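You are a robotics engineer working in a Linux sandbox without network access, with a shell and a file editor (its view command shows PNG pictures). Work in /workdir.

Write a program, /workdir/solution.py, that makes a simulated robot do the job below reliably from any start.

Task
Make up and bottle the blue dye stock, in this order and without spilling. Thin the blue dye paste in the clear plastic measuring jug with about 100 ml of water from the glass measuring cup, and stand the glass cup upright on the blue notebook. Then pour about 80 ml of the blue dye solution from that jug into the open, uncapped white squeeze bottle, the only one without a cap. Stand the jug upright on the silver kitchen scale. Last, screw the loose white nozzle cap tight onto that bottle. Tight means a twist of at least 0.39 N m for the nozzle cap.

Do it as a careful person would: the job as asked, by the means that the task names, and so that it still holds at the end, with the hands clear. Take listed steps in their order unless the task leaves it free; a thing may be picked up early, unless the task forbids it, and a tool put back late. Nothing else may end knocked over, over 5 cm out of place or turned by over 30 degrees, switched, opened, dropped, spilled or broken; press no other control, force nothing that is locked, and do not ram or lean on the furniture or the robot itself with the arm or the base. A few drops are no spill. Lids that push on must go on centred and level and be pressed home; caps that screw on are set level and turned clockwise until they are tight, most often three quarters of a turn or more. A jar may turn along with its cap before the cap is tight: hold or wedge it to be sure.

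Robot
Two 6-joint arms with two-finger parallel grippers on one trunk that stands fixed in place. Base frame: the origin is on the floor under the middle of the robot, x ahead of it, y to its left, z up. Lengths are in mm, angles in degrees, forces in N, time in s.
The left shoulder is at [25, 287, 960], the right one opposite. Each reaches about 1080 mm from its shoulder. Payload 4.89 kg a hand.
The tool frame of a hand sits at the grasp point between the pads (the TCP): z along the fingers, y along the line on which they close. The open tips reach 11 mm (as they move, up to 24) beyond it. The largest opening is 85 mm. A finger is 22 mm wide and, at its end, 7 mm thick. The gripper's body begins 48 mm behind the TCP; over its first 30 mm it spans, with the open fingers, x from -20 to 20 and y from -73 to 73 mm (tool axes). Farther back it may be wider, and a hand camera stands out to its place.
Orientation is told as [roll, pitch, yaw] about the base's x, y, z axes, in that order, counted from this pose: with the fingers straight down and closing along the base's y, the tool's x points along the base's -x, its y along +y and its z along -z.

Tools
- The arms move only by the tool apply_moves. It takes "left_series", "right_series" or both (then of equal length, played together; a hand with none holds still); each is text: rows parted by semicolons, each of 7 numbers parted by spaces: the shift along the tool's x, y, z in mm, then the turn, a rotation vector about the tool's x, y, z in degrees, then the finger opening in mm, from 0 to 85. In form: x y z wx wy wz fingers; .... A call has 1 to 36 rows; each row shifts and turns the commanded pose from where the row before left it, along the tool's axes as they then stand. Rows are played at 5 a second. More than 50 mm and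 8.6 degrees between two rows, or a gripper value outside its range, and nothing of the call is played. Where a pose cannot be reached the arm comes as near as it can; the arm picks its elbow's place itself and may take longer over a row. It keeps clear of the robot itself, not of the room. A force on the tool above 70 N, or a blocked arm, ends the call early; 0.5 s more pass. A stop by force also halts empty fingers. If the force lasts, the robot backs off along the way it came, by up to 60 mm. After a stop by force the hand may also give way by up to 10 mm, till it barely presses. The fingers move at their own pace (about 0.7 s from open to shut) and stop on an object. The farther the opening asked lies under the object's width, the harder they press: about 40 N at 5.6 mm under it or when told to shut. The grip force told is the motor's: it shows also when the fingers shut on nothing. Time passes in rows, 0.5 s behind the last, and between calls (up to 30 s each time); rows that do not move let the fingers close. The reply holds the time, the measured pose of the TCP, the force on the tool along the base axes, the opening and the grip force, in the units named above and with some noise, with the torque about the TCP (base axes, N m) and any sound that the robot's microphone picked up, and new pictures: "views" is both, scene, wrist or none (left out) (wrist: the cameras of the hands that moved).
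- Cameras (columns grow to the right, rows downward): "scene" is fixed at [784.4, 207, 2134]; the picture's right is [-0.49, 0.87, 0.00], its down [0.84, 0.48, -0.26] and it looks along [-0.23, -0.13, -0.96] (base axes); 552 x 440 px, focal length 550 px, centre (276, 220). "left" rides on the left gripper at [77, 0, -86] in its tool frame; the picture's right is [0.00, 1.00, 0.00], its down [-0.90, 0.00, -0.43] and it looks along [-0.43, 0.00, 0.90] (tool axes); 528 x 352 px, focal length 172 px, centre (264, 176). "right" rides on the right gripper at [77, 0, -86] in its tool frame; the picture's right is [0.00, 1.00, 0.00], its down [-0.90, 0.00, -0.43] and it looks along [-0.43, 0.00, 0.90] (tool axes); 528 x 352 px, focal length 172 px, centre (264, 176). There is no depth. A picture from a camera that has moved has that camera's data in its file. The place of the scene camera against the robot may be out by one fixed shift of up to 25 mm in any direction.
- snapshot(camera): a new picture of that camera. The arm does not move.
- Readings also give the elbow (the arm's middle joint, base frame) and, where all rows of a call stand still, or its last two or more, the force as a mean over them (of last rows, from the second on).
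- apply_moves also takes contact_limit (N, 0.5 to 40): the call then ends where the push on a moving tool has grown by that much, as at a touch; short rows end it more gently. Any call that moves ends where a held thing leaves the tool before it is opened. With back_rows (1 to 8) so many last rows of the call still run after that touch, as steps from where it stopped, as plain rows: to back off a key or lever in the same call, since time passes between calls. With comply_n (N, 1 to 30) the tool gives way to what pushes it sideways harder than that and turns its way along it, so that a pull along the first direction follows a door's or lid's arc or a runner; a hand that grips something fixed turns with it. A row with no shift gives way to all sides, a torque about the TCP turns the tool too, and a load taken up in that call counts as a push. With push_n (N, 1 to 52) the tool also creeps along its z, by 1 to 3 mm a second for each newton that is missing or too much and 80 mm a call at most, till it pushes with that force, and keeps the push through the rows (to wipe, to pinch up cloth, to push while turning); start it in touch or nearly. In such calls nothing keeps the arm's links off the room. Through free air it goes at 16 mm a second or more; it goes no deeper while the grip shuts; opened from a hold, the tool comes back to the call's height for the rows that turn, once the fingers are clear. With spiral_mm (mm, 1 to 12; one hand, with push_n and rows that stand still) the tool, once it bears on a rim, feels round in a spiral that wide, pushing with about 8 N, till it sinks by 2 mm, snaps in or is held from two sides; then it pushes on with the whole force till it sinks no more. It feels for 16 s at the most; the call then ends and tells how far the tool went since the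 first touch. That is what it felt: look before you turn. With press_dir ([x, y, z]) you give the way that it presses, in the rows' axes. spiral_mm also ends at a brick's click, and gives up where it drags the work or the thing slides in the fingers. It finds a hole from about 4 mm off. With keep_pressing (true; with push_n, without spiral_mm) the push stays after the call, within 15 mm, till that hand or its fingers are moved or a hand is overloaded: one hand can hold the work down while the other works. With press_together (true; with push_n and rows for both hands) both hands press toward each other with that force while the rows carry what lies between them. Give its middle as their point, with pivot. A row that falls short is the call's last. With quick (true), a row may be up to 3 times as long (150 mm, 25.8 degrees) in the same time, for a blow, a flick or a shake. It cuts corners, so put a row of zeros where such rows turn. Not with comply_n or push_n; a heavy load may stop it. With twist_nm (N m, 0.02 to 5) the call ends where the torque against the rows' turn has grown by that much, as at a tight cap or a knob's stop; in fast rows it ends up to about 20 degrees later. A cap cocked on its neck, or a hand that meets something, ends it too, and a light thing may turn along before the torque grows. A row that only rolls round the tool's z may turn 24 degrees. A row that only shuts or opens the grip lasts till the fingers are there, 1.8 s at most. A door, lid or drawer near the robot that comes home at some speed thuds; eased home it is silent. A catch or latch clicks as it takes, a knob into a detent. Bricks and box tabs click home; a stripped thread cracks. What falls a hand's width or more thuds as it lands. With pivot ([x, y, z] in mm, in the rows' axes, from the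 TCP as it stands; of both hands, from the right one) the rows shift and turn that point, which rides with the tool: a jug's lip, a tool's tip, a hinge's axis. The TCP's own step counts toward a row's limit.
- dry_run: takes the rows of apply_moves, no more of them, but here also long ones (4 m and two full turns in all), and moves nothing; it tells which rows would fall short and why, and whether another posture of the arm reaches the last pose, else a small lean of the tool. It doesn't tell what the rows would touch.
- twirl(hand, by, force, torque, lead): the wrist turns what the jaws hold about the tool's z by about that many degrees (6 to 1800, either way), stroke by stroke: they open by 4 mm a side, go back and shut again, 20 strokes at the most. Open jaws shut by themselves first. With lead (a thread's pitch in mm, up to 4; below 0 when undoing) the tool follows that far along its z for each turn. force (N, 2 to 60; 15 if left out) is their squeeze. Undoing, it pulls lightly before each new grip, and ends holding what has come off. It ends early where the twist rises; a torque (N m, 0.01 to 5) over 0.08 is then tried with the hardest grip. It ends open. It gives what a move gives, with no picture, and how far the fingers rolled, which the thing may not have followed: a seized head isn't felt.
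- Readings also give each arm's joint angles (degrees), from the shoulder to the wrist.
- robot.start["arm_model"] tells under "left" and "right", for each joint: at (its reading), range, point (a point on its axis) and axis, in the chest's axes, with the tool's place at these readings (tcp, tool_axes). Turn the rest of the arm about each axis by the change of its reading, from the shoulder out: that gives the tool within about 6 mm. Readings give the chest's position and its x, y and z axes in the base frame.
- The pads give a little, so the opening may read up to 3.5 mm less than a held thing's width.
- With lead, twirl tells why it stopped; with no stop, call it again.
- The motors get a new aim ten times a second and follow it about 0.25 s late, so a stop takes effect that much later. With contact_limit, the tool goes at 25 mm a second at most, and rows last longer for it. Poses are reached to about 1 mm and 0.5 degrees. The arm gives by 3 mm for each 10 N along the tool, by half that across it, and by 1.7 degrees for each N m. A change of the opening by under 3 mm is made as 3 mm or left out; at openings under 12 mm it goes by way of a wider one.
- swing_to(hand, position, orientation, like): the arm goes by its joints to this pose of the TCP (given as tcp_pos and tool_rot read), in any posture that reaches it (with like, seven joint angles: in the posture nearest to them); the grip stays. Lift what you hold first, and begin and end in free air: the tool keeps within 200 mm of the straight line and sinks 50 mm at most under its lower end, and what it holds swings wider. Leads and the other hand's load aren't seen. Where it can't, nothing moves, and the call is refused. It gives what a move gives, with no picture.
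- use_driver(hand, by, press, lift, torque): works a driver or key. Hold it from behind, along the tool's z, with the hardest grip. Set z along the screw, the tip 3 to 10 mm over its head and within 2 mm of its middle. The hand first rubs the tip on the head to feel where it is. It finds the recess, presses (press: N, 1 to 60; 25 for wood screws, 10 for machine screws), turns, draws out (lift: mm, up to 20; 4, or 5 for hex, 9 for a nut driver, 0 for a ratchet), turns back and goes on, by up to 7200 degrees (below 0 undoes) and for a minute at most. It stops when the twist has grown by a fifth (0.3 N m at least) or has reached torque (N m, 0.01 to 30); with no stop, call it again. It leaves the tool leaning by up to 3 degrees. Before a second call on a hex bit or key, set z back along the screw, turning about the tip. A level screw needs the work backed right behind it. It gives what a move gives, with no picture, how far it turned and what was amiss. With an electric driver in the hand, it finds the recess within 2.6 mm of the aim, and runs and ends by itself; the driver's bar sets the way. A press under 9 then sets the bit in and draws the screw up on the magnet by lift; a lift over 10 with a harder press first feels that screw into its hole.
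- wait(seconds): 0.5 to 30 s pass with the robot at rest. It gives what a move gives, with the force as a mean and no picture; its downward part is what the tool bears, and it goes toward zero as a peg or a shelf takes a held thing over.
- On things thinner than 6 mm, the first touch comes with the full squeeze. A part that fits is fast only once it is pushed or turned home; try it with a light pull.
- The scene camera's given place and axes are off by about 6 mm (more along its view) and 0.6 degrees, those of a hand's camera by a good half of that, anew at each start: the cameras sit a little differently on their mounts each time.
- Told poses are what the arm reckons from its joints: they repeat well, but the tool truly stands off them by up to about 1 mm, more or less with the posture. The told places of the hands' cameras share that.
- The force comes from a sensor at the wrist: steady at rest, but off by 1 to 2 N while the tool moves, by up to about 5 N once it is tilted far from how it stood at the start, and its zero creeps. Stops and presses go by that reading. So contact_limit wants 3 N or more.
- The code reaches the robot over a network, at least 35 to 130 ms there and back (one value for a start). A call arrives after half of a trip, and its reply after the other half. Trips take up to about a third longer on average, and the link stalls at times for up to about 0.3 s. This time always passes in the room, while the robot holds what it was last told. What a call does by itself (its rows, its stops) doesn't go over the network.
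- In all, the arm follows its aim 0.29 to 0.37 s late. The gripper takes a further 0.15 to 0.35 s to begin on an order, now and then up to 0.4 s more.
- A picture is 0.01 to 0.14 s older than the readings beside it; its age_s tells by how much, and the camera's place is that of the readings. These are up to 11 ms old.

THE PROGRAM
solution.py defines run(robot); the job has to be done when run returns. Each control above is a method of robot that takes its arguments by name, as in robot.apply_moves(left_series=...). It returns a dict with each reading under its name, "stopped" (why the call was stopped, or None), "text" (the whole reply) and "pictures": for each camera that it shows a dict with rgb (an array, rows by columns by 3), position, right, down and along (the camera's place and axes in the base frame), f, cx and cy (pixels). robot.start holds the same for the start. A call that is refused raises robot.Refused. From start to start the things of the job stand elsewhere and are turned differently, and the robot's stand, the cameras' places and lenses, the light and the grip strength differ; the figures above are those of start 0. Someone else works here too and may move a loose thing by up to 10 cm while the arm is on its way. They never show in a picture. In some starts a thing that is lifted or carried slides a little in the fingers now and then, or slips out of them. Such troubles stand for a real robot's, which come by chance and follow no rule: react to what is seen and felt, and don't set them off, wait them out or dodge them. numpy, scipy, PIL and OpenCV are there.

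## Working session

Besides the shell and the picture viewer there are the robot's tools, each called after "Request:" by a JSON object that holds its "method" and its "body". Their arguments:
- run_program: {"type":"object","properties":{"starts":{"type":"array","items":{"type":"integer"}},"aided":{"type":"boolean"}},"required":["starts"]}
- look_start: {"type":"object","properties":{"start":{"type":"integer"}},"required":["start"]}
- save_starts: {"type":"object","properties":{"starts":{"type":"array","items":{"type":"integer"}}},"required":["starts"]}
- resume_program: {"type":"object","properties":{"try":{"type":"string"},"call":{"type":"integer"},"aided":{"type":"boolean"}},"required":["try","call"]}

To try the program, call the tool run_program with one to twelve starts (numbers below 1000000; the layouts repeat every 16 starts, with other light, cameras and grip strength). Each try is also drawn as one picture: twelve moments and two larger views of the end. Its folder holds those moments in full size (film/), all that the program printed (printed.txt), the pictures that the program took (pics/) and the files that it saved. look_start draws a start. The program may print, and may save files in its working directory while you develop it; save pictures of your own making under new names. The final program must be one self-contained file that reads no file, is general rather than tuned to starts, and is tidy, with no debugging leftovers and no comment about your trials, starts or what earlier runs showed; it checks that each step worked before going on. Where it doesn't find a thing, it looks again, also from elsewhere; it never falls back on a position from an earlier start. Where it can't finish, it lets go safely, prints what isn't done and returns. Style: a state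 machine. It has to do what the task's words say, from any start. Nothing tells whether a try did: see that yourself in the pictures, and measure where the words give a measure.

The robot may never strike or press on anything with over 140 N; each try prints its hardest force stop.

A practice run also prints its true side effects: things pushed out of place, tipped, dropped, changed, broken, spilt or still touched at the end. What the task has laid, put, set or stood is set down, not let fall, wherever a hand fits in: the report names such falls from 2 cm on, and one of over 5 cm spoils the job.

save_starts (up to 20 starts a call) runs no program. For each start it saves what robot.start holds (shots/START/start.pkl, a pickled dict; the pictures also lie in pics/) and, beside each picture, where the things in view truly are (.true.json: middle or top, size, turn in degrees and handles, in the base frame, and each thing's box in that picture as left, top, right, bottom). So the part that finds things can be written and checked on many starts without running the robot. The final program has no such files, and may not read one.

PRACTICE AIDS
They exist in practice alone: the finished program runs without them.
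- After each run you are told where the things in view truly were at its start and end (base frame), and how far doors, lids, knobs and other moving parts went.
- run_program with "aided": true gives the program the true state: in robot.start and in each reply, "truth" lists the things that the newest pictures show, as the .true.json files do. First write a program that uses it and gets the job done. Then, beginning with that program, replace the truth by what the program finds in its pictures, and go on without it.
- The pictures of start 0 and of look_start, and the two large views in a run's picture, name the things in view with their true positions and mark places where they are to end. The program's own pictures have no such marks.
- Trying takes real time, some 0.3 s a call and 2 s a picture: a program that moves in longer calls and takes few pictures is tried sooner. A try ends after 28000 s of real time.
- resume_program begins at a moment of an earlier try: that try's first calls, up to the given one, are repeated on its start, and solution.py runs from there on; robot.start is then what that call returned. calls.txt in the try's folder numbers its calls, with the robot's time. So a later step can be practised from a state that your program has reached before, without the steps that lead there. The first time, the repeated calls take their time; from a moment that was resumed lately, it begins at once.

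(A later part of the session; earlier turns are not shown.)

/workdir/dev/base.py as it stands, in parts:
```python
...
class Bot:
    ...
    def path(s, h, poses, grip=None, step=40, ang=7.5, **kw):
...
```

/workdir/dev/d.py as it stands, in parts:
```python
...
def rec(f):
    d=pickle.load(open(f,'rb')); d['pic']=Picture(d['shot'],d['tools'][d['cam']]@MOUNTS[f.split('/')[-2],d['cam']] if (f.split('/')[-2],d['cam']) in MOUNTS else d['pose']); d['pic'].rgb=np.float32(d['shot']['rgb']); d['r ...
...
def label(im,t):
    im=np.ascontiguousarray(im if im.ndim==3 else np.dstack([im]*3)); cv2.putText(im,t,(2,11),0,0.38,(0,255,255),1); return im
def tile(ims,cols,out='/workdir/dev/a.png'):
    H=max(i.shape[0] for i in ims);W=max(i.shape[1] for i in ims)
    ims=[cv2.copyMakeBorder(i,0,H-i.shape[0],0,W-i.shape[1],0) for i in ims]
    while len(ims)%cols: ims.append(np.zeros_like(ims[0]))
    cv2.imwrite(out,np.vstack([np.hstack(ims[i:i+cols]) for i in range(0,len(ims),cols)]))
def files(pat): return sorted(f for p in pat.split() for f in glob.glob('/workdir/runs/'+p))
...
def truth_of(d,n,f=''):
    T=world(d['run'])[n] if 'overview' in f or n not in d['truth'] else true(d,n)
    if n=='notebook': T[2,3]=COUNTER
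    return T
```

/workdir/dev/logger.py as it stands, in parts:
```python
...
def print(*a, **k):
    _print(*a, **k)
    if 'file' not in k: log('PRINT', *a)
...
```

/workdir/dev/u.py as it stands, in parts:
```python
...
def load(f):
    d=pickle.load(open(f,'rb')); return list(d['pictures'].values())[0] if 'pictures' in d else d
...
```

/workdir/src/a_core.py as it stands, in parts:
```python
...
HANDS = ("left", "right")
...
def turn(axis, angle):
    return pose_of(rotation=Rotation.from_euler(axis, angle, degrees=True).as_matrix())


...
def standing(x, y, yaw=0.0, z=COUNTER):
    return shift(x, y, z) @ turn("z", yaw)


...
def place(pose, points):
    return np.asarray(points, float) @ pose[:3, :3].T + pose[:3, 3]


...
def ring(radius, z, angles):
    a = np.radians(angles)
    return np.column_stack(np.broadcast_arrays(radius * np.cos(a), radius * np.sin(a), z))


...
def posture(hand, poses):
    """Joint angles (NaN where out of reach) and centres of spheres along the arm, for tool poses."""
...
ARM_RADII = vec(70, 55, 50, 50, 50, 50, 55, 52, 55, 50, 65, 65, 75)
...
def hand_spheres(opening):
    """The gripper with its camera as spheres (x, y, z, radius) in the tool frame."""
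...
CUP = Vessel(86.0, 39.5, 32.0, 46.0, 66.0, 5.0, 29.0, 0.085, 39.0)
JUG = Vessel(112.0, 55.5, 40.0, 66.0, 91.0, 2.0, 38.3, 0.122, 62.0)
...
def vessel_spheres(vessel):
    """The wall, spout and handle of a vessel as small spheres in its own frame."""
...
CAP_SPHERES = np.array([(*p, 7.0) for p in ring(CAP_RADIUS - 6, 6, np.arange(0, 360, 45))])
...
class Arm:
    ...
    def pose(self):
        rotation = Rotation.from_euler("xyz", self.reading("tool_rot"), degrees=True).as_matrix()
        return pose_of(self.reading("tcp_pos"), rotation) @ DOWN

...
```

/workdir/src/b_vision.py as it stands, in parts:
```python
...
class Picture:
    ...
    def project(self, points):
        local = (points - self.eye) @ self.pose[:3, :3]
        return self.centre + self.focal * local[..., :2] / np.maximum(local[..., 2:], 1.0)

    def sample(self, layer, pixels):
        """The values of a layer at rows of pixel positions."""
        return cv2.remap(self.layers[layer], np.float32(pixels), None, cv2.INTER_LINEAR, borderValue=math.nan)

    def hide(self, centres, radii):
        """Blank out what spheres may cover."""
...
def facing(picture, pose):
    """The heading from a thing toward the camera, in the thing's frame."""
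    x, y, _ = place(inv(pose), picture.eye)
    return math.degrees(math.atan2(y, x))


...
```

View /workdir/dev/a.png

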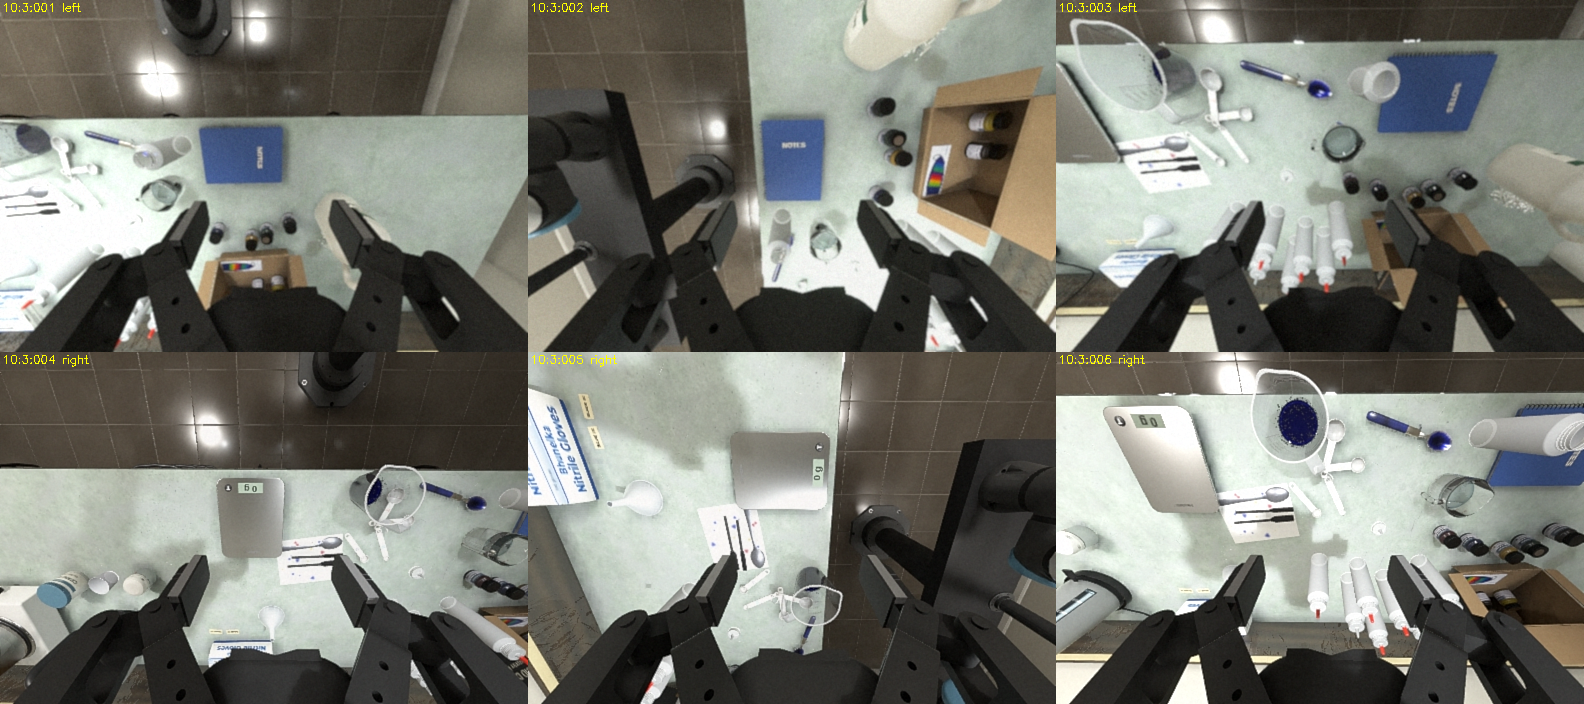

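```bash
cd /workdir && cat > dev/data.py <<'E'
import sys; sys.path.insert(0,'/workdir/dev')
from d import *
def hand_mask(d):
    p=d['pic']
    for h in HANDS:
        T=d['tools'][h]; S=hand_spheres(d['openings'][h]); C=place(T,S[:,:3]); R=S[:,3]
        if d['loads'][h]:
            n,g=d['loads'][h]; L={'cup':vessel_spheres(CUP),'jug':vessel_spheres(JUG),'cap':CAP_SPHERES}[n]
        if h!=d['cam']:
            C=np.vstack([C,posture(h,T[None])[1][0]]); R=np.r_[R,ARM_RADII]
        p.hide(C,R)
def cases(name,pat='00[7-9]*/[0-9]*.pkl 01*/[0-9]*.pkl',kinds=None):
    for f in files(pat):
        k=f.split('_')[-1][:-4] if False else f.split('/')[-1].split('_',2)[2][:-4]
        if kinds and not any(x in k for x in kinds): continue
        d=pickle.load(open(f,'rb'))
        if any(l and l[0]==name for l in d['loads'].values()): continue
        if 'overview' not in k and name not in d['fresh']: continue
        if 'overview' not in k and 'regauge' in k: continue
        yield f,k
E
cat > /tmp/cnt.py <<'E'
import sys; sys.path.insert(0,'/workdir/dev')
from data import *
print(Counter(f.split('/')[-1].split('_',2)[2][:-4] for f in files('00[7-9]*/[0-9]*.pkl 01*/[0-9]*.pkl')))
d=rec(files('010_start3/007*')[0]); hand_mask(d); 
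ims=[]
for n in ('007','008','011','016','035','061','069','070','040'):
    d=rec(files(f'010_start3/{n}*')[0]); hand_mask(d); im=d['shot']['rgb'][:,:,::-1].copy(); m=np.isnan(d['pic'].layers['bright']); im[m,2]=np.minimum(255,im[m,2].astype(int)+70); ims.append(label(im,d['tag']))
tile(ims,3)
E
python3 /tmp/cnt.py
```

```text
Counter({'pour_dye': 251, 'pour': 213, 'pour-regauge': 213, 'pour_water': 182, 'survey-overview': 60, 'pour-confirm': 40, 'stand-set_down-regauge': 40, 'stand_jug': 39, 'seat_cap': 39, 'fetch-inspect': 34, 'fetch-take-confirm': 34, 'plan_water-inspect': 32, 'stand_cup': 30, 'fetch-take-regauge': 30, 'seat_cap-inspect': 28, 'hold_bottle': 26, 'clear_hands': 26, 'seat_cap-hold_bottle-confirm': 26, 'pour-inspect': 20, 'stand-confirm': 20, 'stand-inspect': 20, 'take_cup-take': 16, 'plan_dye-inspect': 15, 'take_jug-inspect': 15, 'take_jug-take': 15, 'take_cap-inspect': 13, 'take_cap-take': 13, 'take_cap': 13, 'hold_bottle-inspect': 13, 'seat_cap-confirm': 12, 'seat_cap-regauge': 12, 'give_up-put_back-set_down-regauge': 6})
```

View /workdir/dev/a.png

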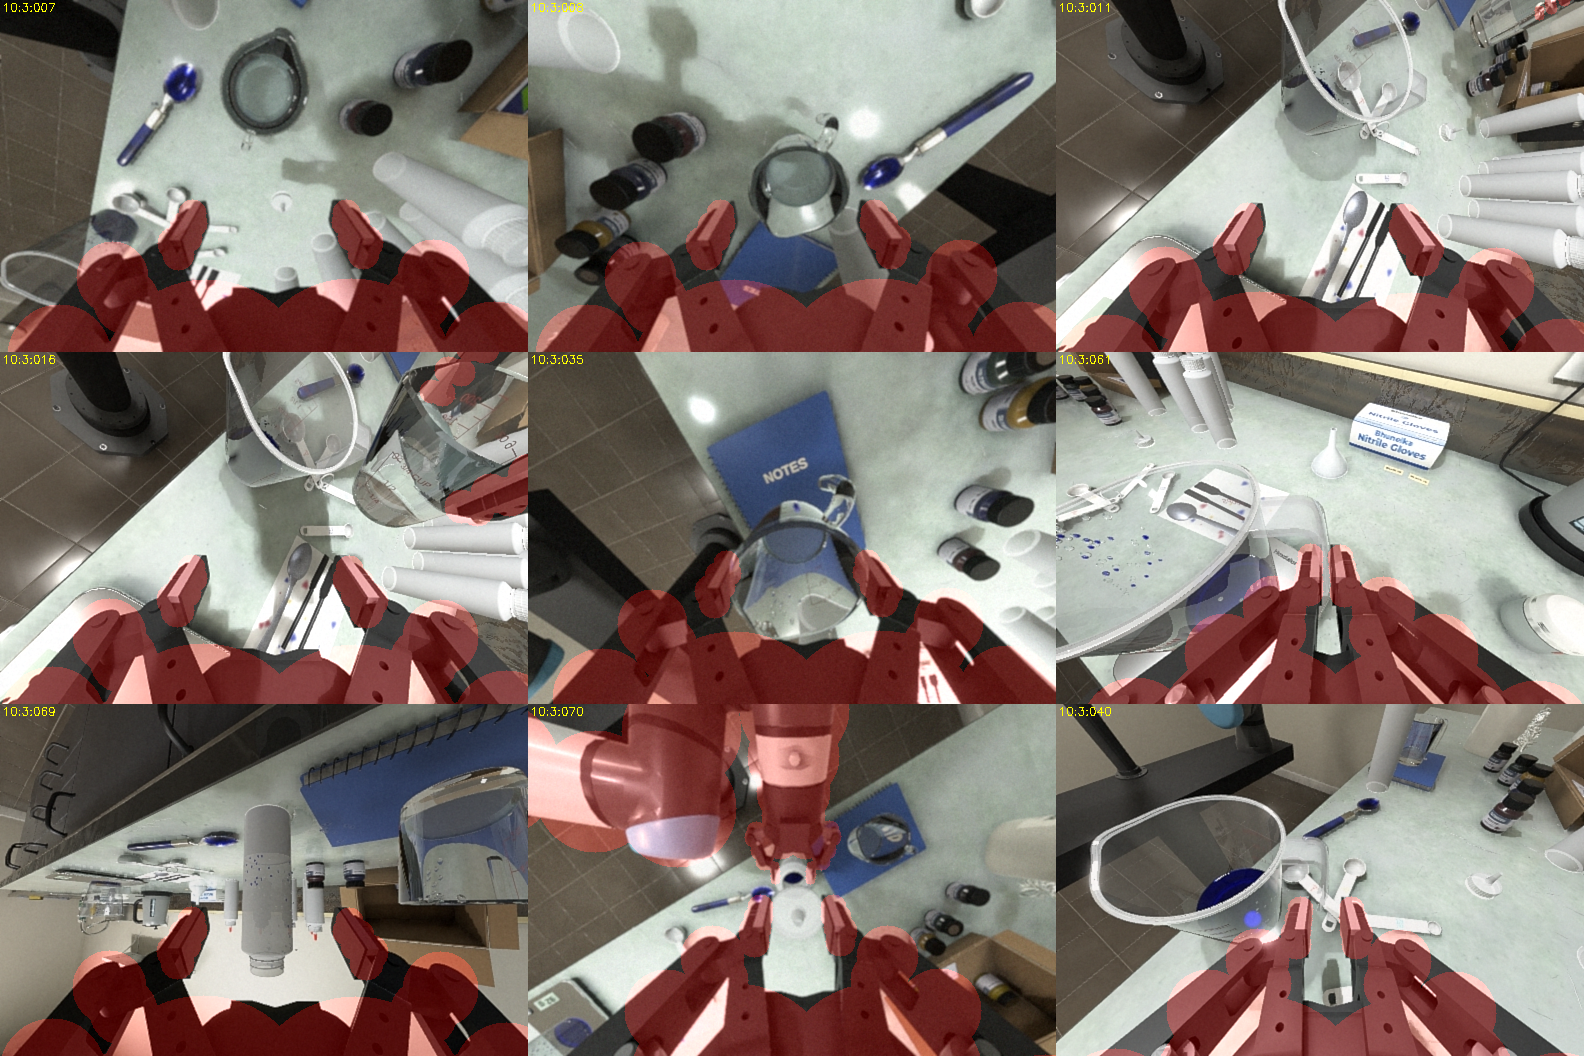

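```bash
cd /workdir && cat > dev/cache.py <<'E'
# builds a light index of usable (picture, thing) cases
import sys; sys.path.insert(0,'/workdir/dev')
from data import *
out=[]
for f in files('00[7-9]*/[0-9]*.pkl 0[1-9]*/[0-9]*.pkl'):
    k=f.split('/')[-1].split('_',2)[2][:-4]
    if any(x in k for x in ('regauge','pour_','clear_','give_up')) or k=='pour': continue
    d=rec(f)
    if not d['truth']: continue
    for n in ('cup','jug','bottle','cap','notebook','scale'):
        if any(l and l[0]==n for l in d['loads'].values()): continue
        if 'overview' not in k and n not in d['fresh']: continue
        try: T=truth_of(d,n,f)
        except KeyError: continue
        if n in d['truth'] and d['truth'][n].get('tilt',0)>2: continue
        if n=='cap' and T[2,3]>910: continue
        if n=='bottle' and 'cap' in d['truth'] and d['truth']['cap']['centre'][2]>1000 and not any(d['loads'].values()): continue
        top={'cup':86,'jug':112,'bottle':161,'cap':12,'notebook':13,'scale':18}[n]
        c=place(T,(0,0,top*0.7)); p=d['pic']; uv=p.project(c); dist=norm(c-p.eye)
        if (c-p.eye)@p.pose[:3,2]<40 or not(25<uv[0]<503 and 15<uv[1]<280) or (uv[1]>195 and abs(uv[0]-264)>55): continue
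        dip=math.degrees(math.asin((p.eye-c)[2]/dist))
        out.append(dict(f=f,kind=k,name=n,T=T,dist=dist,dip=dip,uv=uv))
pickle.dump(out,open('/workdir/dev/cases.pkl','wb'))
for n in ('cup','jug','bottle','cap','notebook','scale'): print(n,sum(c['name']==n for c in out),sum(c['name']==n and c['dist']<300 for c in out))
E
python3 dev/cache.py
cat > dev/scan.py <<'E'
import sys; sys.path.insert(0,'/workdir/dev')
from data import *
name=sys.argv[1]; rs=np.arange(*eval(sys.argv[2])); zs=np.arange(*eval(sys.argv[3])); cond=sys.argv[4]; width=float(sys.argv[5]) if len(sys.argv)>5 else 1.5
C=[c for c in pickle.load(open('/workdir/dev/cases.pkl','rb')) if c['name']==name and eval(cond,None,c)]
C=[C[i] for i in np.unique(np.linspace(0,len(C)-1,60).astype(int))]; print(len(C))
acc={}
for c in C:
    d=rec(c['f']); hand_mask(d); p=d['pic']; T=standing(*c['T'][:2,3],0,c['T'][2,3]); T=T@turn('z',facing(p,T))
    A=np.arange(-180,180,10)+5
    pts=np.array([ring(r,z,A) for z in zs for r in rs]); W=place(T,pts); px=p.project(W)
    nn=(np.roll(px,-1,1)-np.roll(px,1,1))[...,::-1]*(1,-1); nn*=np.maximum(1.2,width*p.focal/norm(W-p.eye,axis=2,keepdims=True))/(norm(nn,axis=2,keepdims=True)+1e-9)
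    for layer in ('bright','white','blue'):
        s=[p.sample(layer,px+k*nn) for k in (-1,0,1)]
        for tn,taps in (('edge',MORE_INSIDE),('ridge',RIDGE)):
            v=sum(t*x for t,x in zip(taps,s)); v=v/(abs(v)+CLEAR[layer])
            for sn,m in (('near',abs(A)<60),('side',(abs(A)>60)&(abs(A)<120)),('far',abs(A)>120)):
                acc.setdefault((layer,tn,sn),[]).append(np.nan_to_num(v[:,m]).mean(1))
ims=[]
for k,v in acc.items():
    m=np.mean(v,0).reshape(len(zs),len(rs)); im=np.zeros(m.shape+(3,)); im[...,2]=np.clip(m*2,0,1); im[...,0]=np.clip(-m*2,0,1); im[...,1]=0.6*np.clip(abs(m)*2,0,1)
    i,j=np.unravel_index(m.argmax(),m.shape); a,b=np.unravel_index(m.argmin(),m.shape)
    print(k,'max %.2f r %.1f z %.0f'%(m.max(),rs[j],zs[i]),' min %.2f r %.1f z %.0f'%(m.min(),rs[b],zs[a]))
    ims.append(label(cv2.resize((im[::-1]*255).astype(np.uint8),(170,260),interpolation=cv2.INTER_NEAREST),' '.join(k)))
tile(ims,9,os.environ.get('O','/workdir/dev/a.png'))
E
O=/tmp/cup.png python3 dev/scan.py cup '(20,50,1)' '(-4,100,2)' 'dist<420' & O=/tmp/jug.png python3 dev/scan.py jug '(30,66,1)' '(-4,124,2)' 'dist<420' > /tmp/j.txt; wait; cat /tmp/j.txt; python3 -c "
import cv2,numpy as np; cv2.imwrite('/workdir/dev/a.png',np.vstack([cv2.imread('/tmp/cup.png'),cv2.imread('/tmp/jug.png')]))"
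```

```text
cup 158 81
jug 167 122
bottle 272 223
cap 205 102
notebook 166 56
scale 101 36
60
('bright', 'edge', 'near') max 0.50 r 33.0 z 70  min -0.71 r 40.0 z 78
('bright', 'edge', 'side') max 0.64 r 30.0 z 50  min -0.67 r 40.0 z 80
('bright', 'edge', 'far') max 0.39 r 31.0 z 46  min -0.50 r 38.0 z 84
('bright', 'ridge', 'near') max 0.35 r 41.0 z 78  min -0.42 r 39.0 z 80
('bright', 'ridge', 'side') max 0.27 r 41.0 z 82  min -0.34 r 35.0 z 68
('bright', 'ridge', 'far') max 0.25 r 39.0 z 84  min -0.23 r 29.0 z 94
('white', 'edge', 'near') max 0.11 r 28.0 z 18  min -0.16 r 37.0 z 8
('white', 'edge', 'side') max 0.16 r 33.0 z 90  min -0.19 r 26.0 z 90
('white', 'edge', 'far') max 0.14 r 27.0 z 10  min -0.22 r 32.0 z 54
('white', 'ridge', 'near') max 0.07 r 42.0 z 82  min -0.06 r 38.0 z 74
('white', 'ridge', 'side') max 0.06 r 42.0 z 80  min -0.09 r 37.0 z 86
('white', 'ridge', 'far') max 0.07 r 37.0 z 48  min -0.08 r 29.0 z 12
('blue', 'edge', 'near') max 0.20 r 33.0 z 56  min -0.17 r 40.0 z 48
('blue', 'edge', 'side') max 0.20 r 32.0 z 56  min -0.20 r 33.0 z 84
('blue', 'edge', 'far') max 0.20 r 34.0 z 50  min -0.10 r 30.0 z 16
('blue', 'ridge', 'near') max 0.06 r 37.0 z 6  min -0.06 r 41.0 z 78
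('blue', 'ridge', 'side') max 0.07 r 42.0 z 82  min -0.07 r 39.0 z 82
('blue', 'ridge', 'far') max 0.04 r 31.0 z 50  min -0.04 r 28.0 z 14
60
('bright', 'edge', 'near') max 0.57 r 58.0 z 110  min -0.71 r 54.0 z 112
('bright', 'edge', 'side') max 0.42 r 57.0 z 112  min -0.57 r 54.0 z 110
('bright', 'edge', 'far') max 0.36 r 55.0 z 114  min -0.50 r 54.0 z 110
('bright', 'ridge', 'near') max 0.49 r 55.0 z 112  min -0.38 r 52.0 z 112
('bright', 'ridge', 'side') max 0.37 r 55.0 z 112  min -0.26 r 53.0 z 110
('bright', 'ridge', 'far') max 0.28 r 55.0 z 110  min -0.31 r 38.0 z 8
('white', 'edge', 'near') max 0.56 r 39.0 z 2  min -0.41 r 33.0 z 2
('white', 'edge', 'side') max 0.61 r 37.0 z 12  min -0.38 r 33.0 z 6
('white', 'edge', 'far') max 0.68 r 37.0 z 14  min -0.52 r 33.0 z 6
('white', 'ridge', 'near') max 0.38 r 35.0 z 14  min -0.31 r 39.0 z 12
('white', 'ridge', 'side') max 0.38 r 36.0 z 8  min -0.34 r 40.0 z 6
('white', 'ridge', 'far') max 0.45 r 36.0 z 8  min -0.34 r 38.0 z 14
('blue', 'edge', 'near') max 0.50 r 39.0 z 2  min -0.36 r 33.0 z 4
('blue', 'edge', 'side') max 0.52 r 37.0 z 14  min -0.32 r 33.0 z 6
('blue', 'edge', 'far') max 0.58 r 37.0 z 14  min -0.42 r 33.0 z 6
('blue', 'ridge', 'near') max 0.26 r 37.0 z 4  min -0.22 r 41.0 z 0
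('blue', 'ridge', 'side') max 0.25 r 36.0 z 10  min -0.23 r 40.0 z 8
('blue', 'ridge', 'far') max 0.29 r 36.0 z 10  min -0.23 r 38.0 z 14
```

View /workdir/dev/a.png

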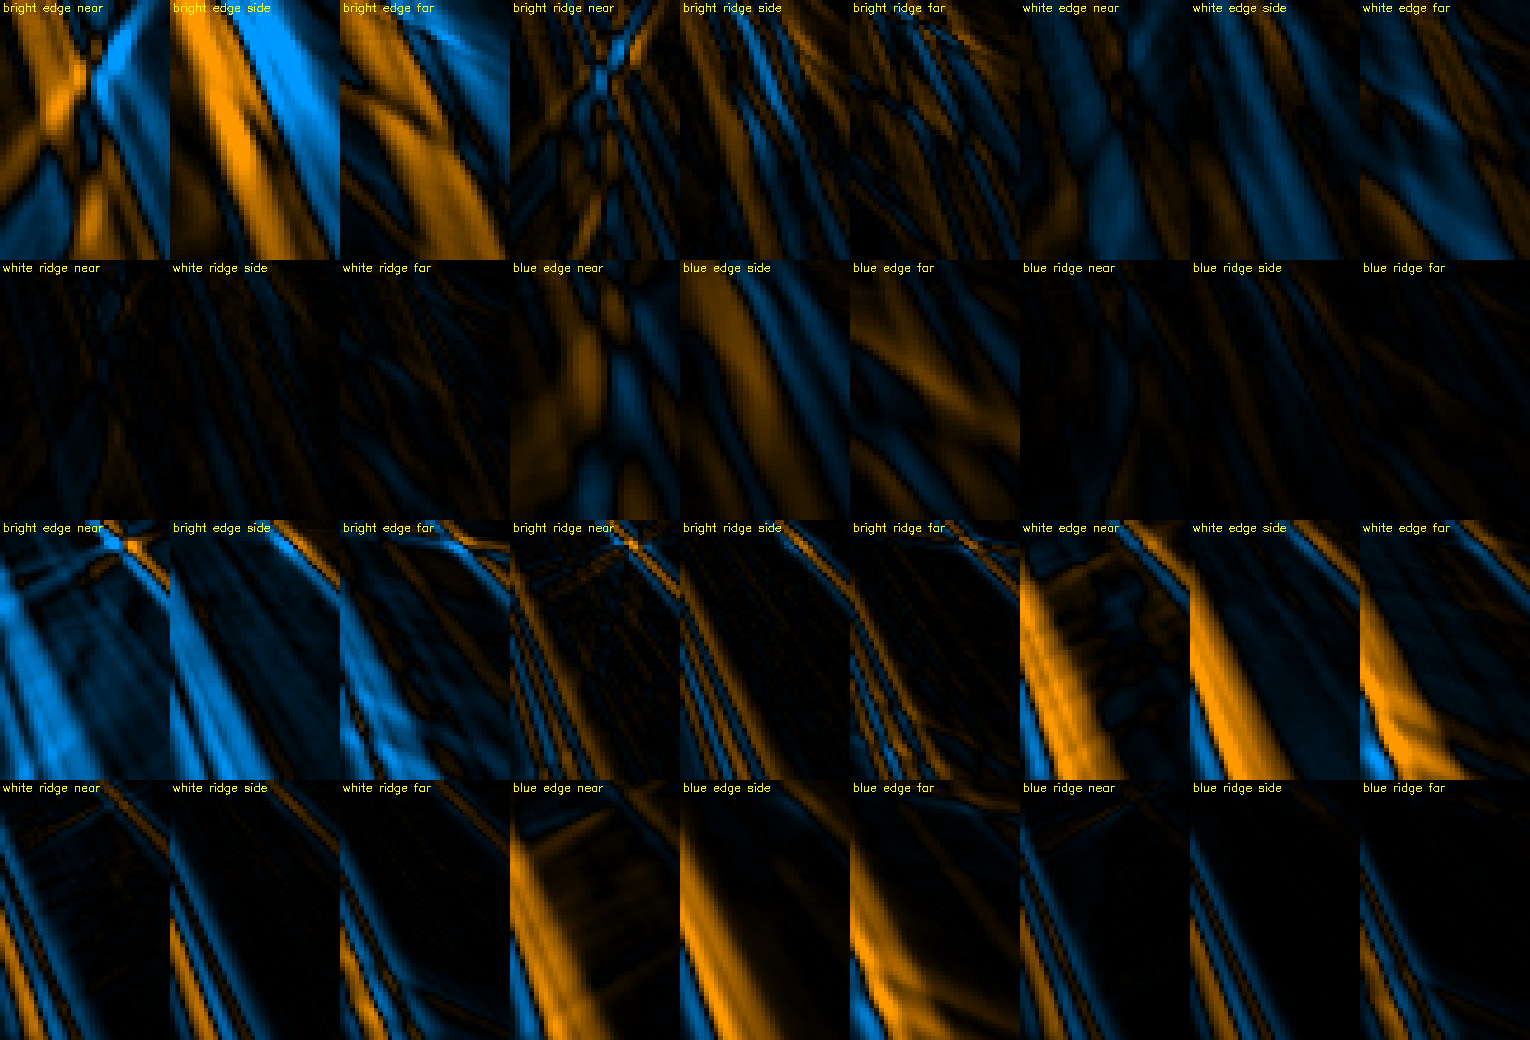

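```bash
cd /workdir && cat > dev/mean.py <<'E'
import sys; sys.path.insert(0,'/workdir/dev')
from data import *
ALL=pickle.load(open('/workdir/dev/cases.pkl','rb'))
def mean(name,z,half,res,cond,layer='bright',plane='xy',gain=2.0,sig=6,face=False):
    C=[c for c in ALL if c['name']==name and eval(cond,None,c)]; C=[C[i] for i in np.unique(np.linspace(0,len(C)-1,50).astype(int))]; acc=[]
    for c in C:
        d=rec(c['f']); hand_mask(d); p=d['pic']; T=c['T']
        if face: T=T@turn('z',facing(p,T))
        xs=np.arange(-half,half,res)
        if plane=='xy': P=np.stack(np.broadcast_arrays(xs[None,:],-xs[:,None],z),-1)
        elif plane=='xz': P=np.stack(np.broadcast_arrays(xs[None,:],0,z-xs[:,None]),-1)
        else: P=np.stack(np.broadcast_arrays(0,xs[None,:],z-xs[:,None]),-1)
        im=p.sample(layer,p.project(place(T,P))); ok=np.isfinite(im); im0=np.nan_to_num(im)
        s=sig/res*2; bg=cv2.GaussianBlur(im0,(0,0),s)/(cv2.GaussianBlur(np.float32(ok),(0,0),s)+1e-3); v=im-bg
        acc.append(v/(abs(v)+2*CLEAR[layer]))
    m=np.nan_to_num(np.nanmean(acc,0)); im=np.dstack([np.clip(128+128*gain*m,0,255).astype(np.uint8)]*3)
    step=10 if half<150 else 20
    for k in range(-int(half//step)*step,int(half),step):
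        i=int(round((k+half)/res)); c=(0,0,255) if k==0 else (0,200,0) if k%50 else (255,255,0); im[i,:6]=c; im[-6:,i]=c; im[i,-6:]=c;im[:6,i]=c
    return label(im,f'{name} {plane} z{z} {layer} n{len(C)}')
if __name__=='__main__':
    import warnings; warnings.simplefilter('ignore')
    tile([eval('mean('+a+')') for a in sys.argv[2:]],int(sys.argv[1]))
E
python3 dev/mean.py 4 "'cup',81,80,0.4,'dist<300 and dip>60'" "'cup',70,80,0.4,'dist>=300 and dip>55'" "'cup',45,80,0.4,'dip<65 and dist<500',plane='xz'" "'cup',45,80,0.4,'dip<65 and dist<500',plane='yz',face=True" "'jug',112,100,0.5,'dist<300 and dip>60'" "'jug',108,100,0.5,'dist>=250 and dip>55'" "'jug',60,100,0.5,'dip<55 and dist<400',plane='xz'" "'jug',104,100,0.5,'dist<300 and dip>60','white'"
```

```text
(no output)
```

View /workdir/dev/a.png

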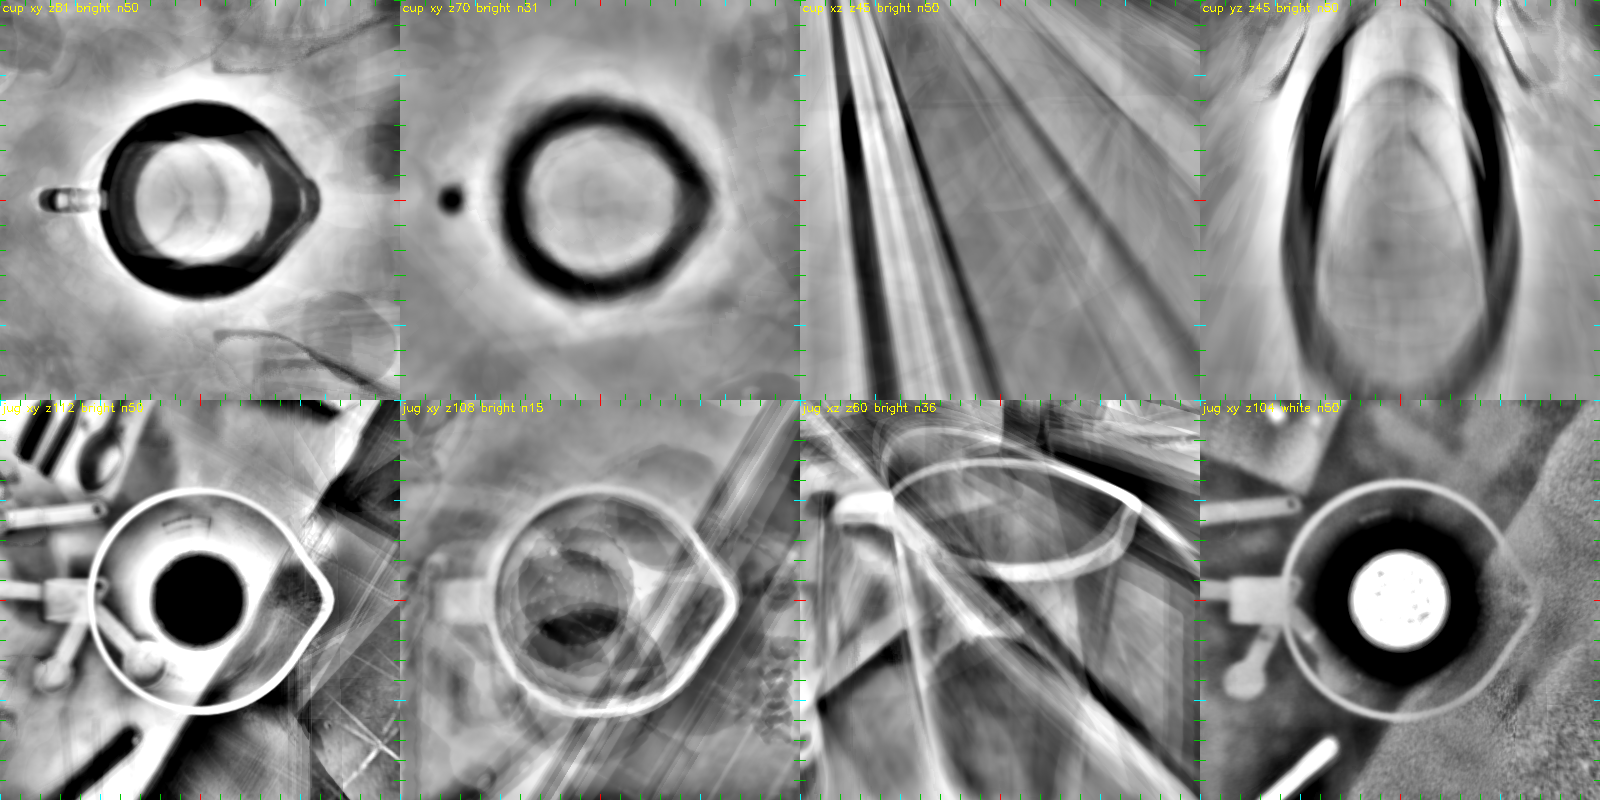

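```bash
cd /workdir && python3 dev/mean.py 4 "'bottle',161,40,0.2,'dist<330 and dip>80'" "'bottle',90,100,0.5,'dip<50 and dist<400',plane='yz',face=True" "'bottle',90,100,0.5,'dip<50 and dist<400','white',plane='yz',face=True" "'bottle',90,100,0.5,'50<dip<75 and dist<500',plane='yz',face=True" "'cap',12,40,0.2,'dist<250 and dip>75',face=True" "'cap',12,40,0.2,'dist<250 and dip>75','white',face=True" "'cap',12,40,0.2,'dist<400 and 40<dip<75',face=True" "'cap',12,40,0.2,'dist>300 and 55<dip',face=True" "'notebook',12,140,0.7,'dip>50','blue',sig=20" "'scale',18,160,0.8,'dip>50',sig=20" "'scale',18,160,0.8,'dip>50','white',sig=20" "'scale',18,160,0.8,'dip>50','blue',sig=20"
```

```text
(no output)
```

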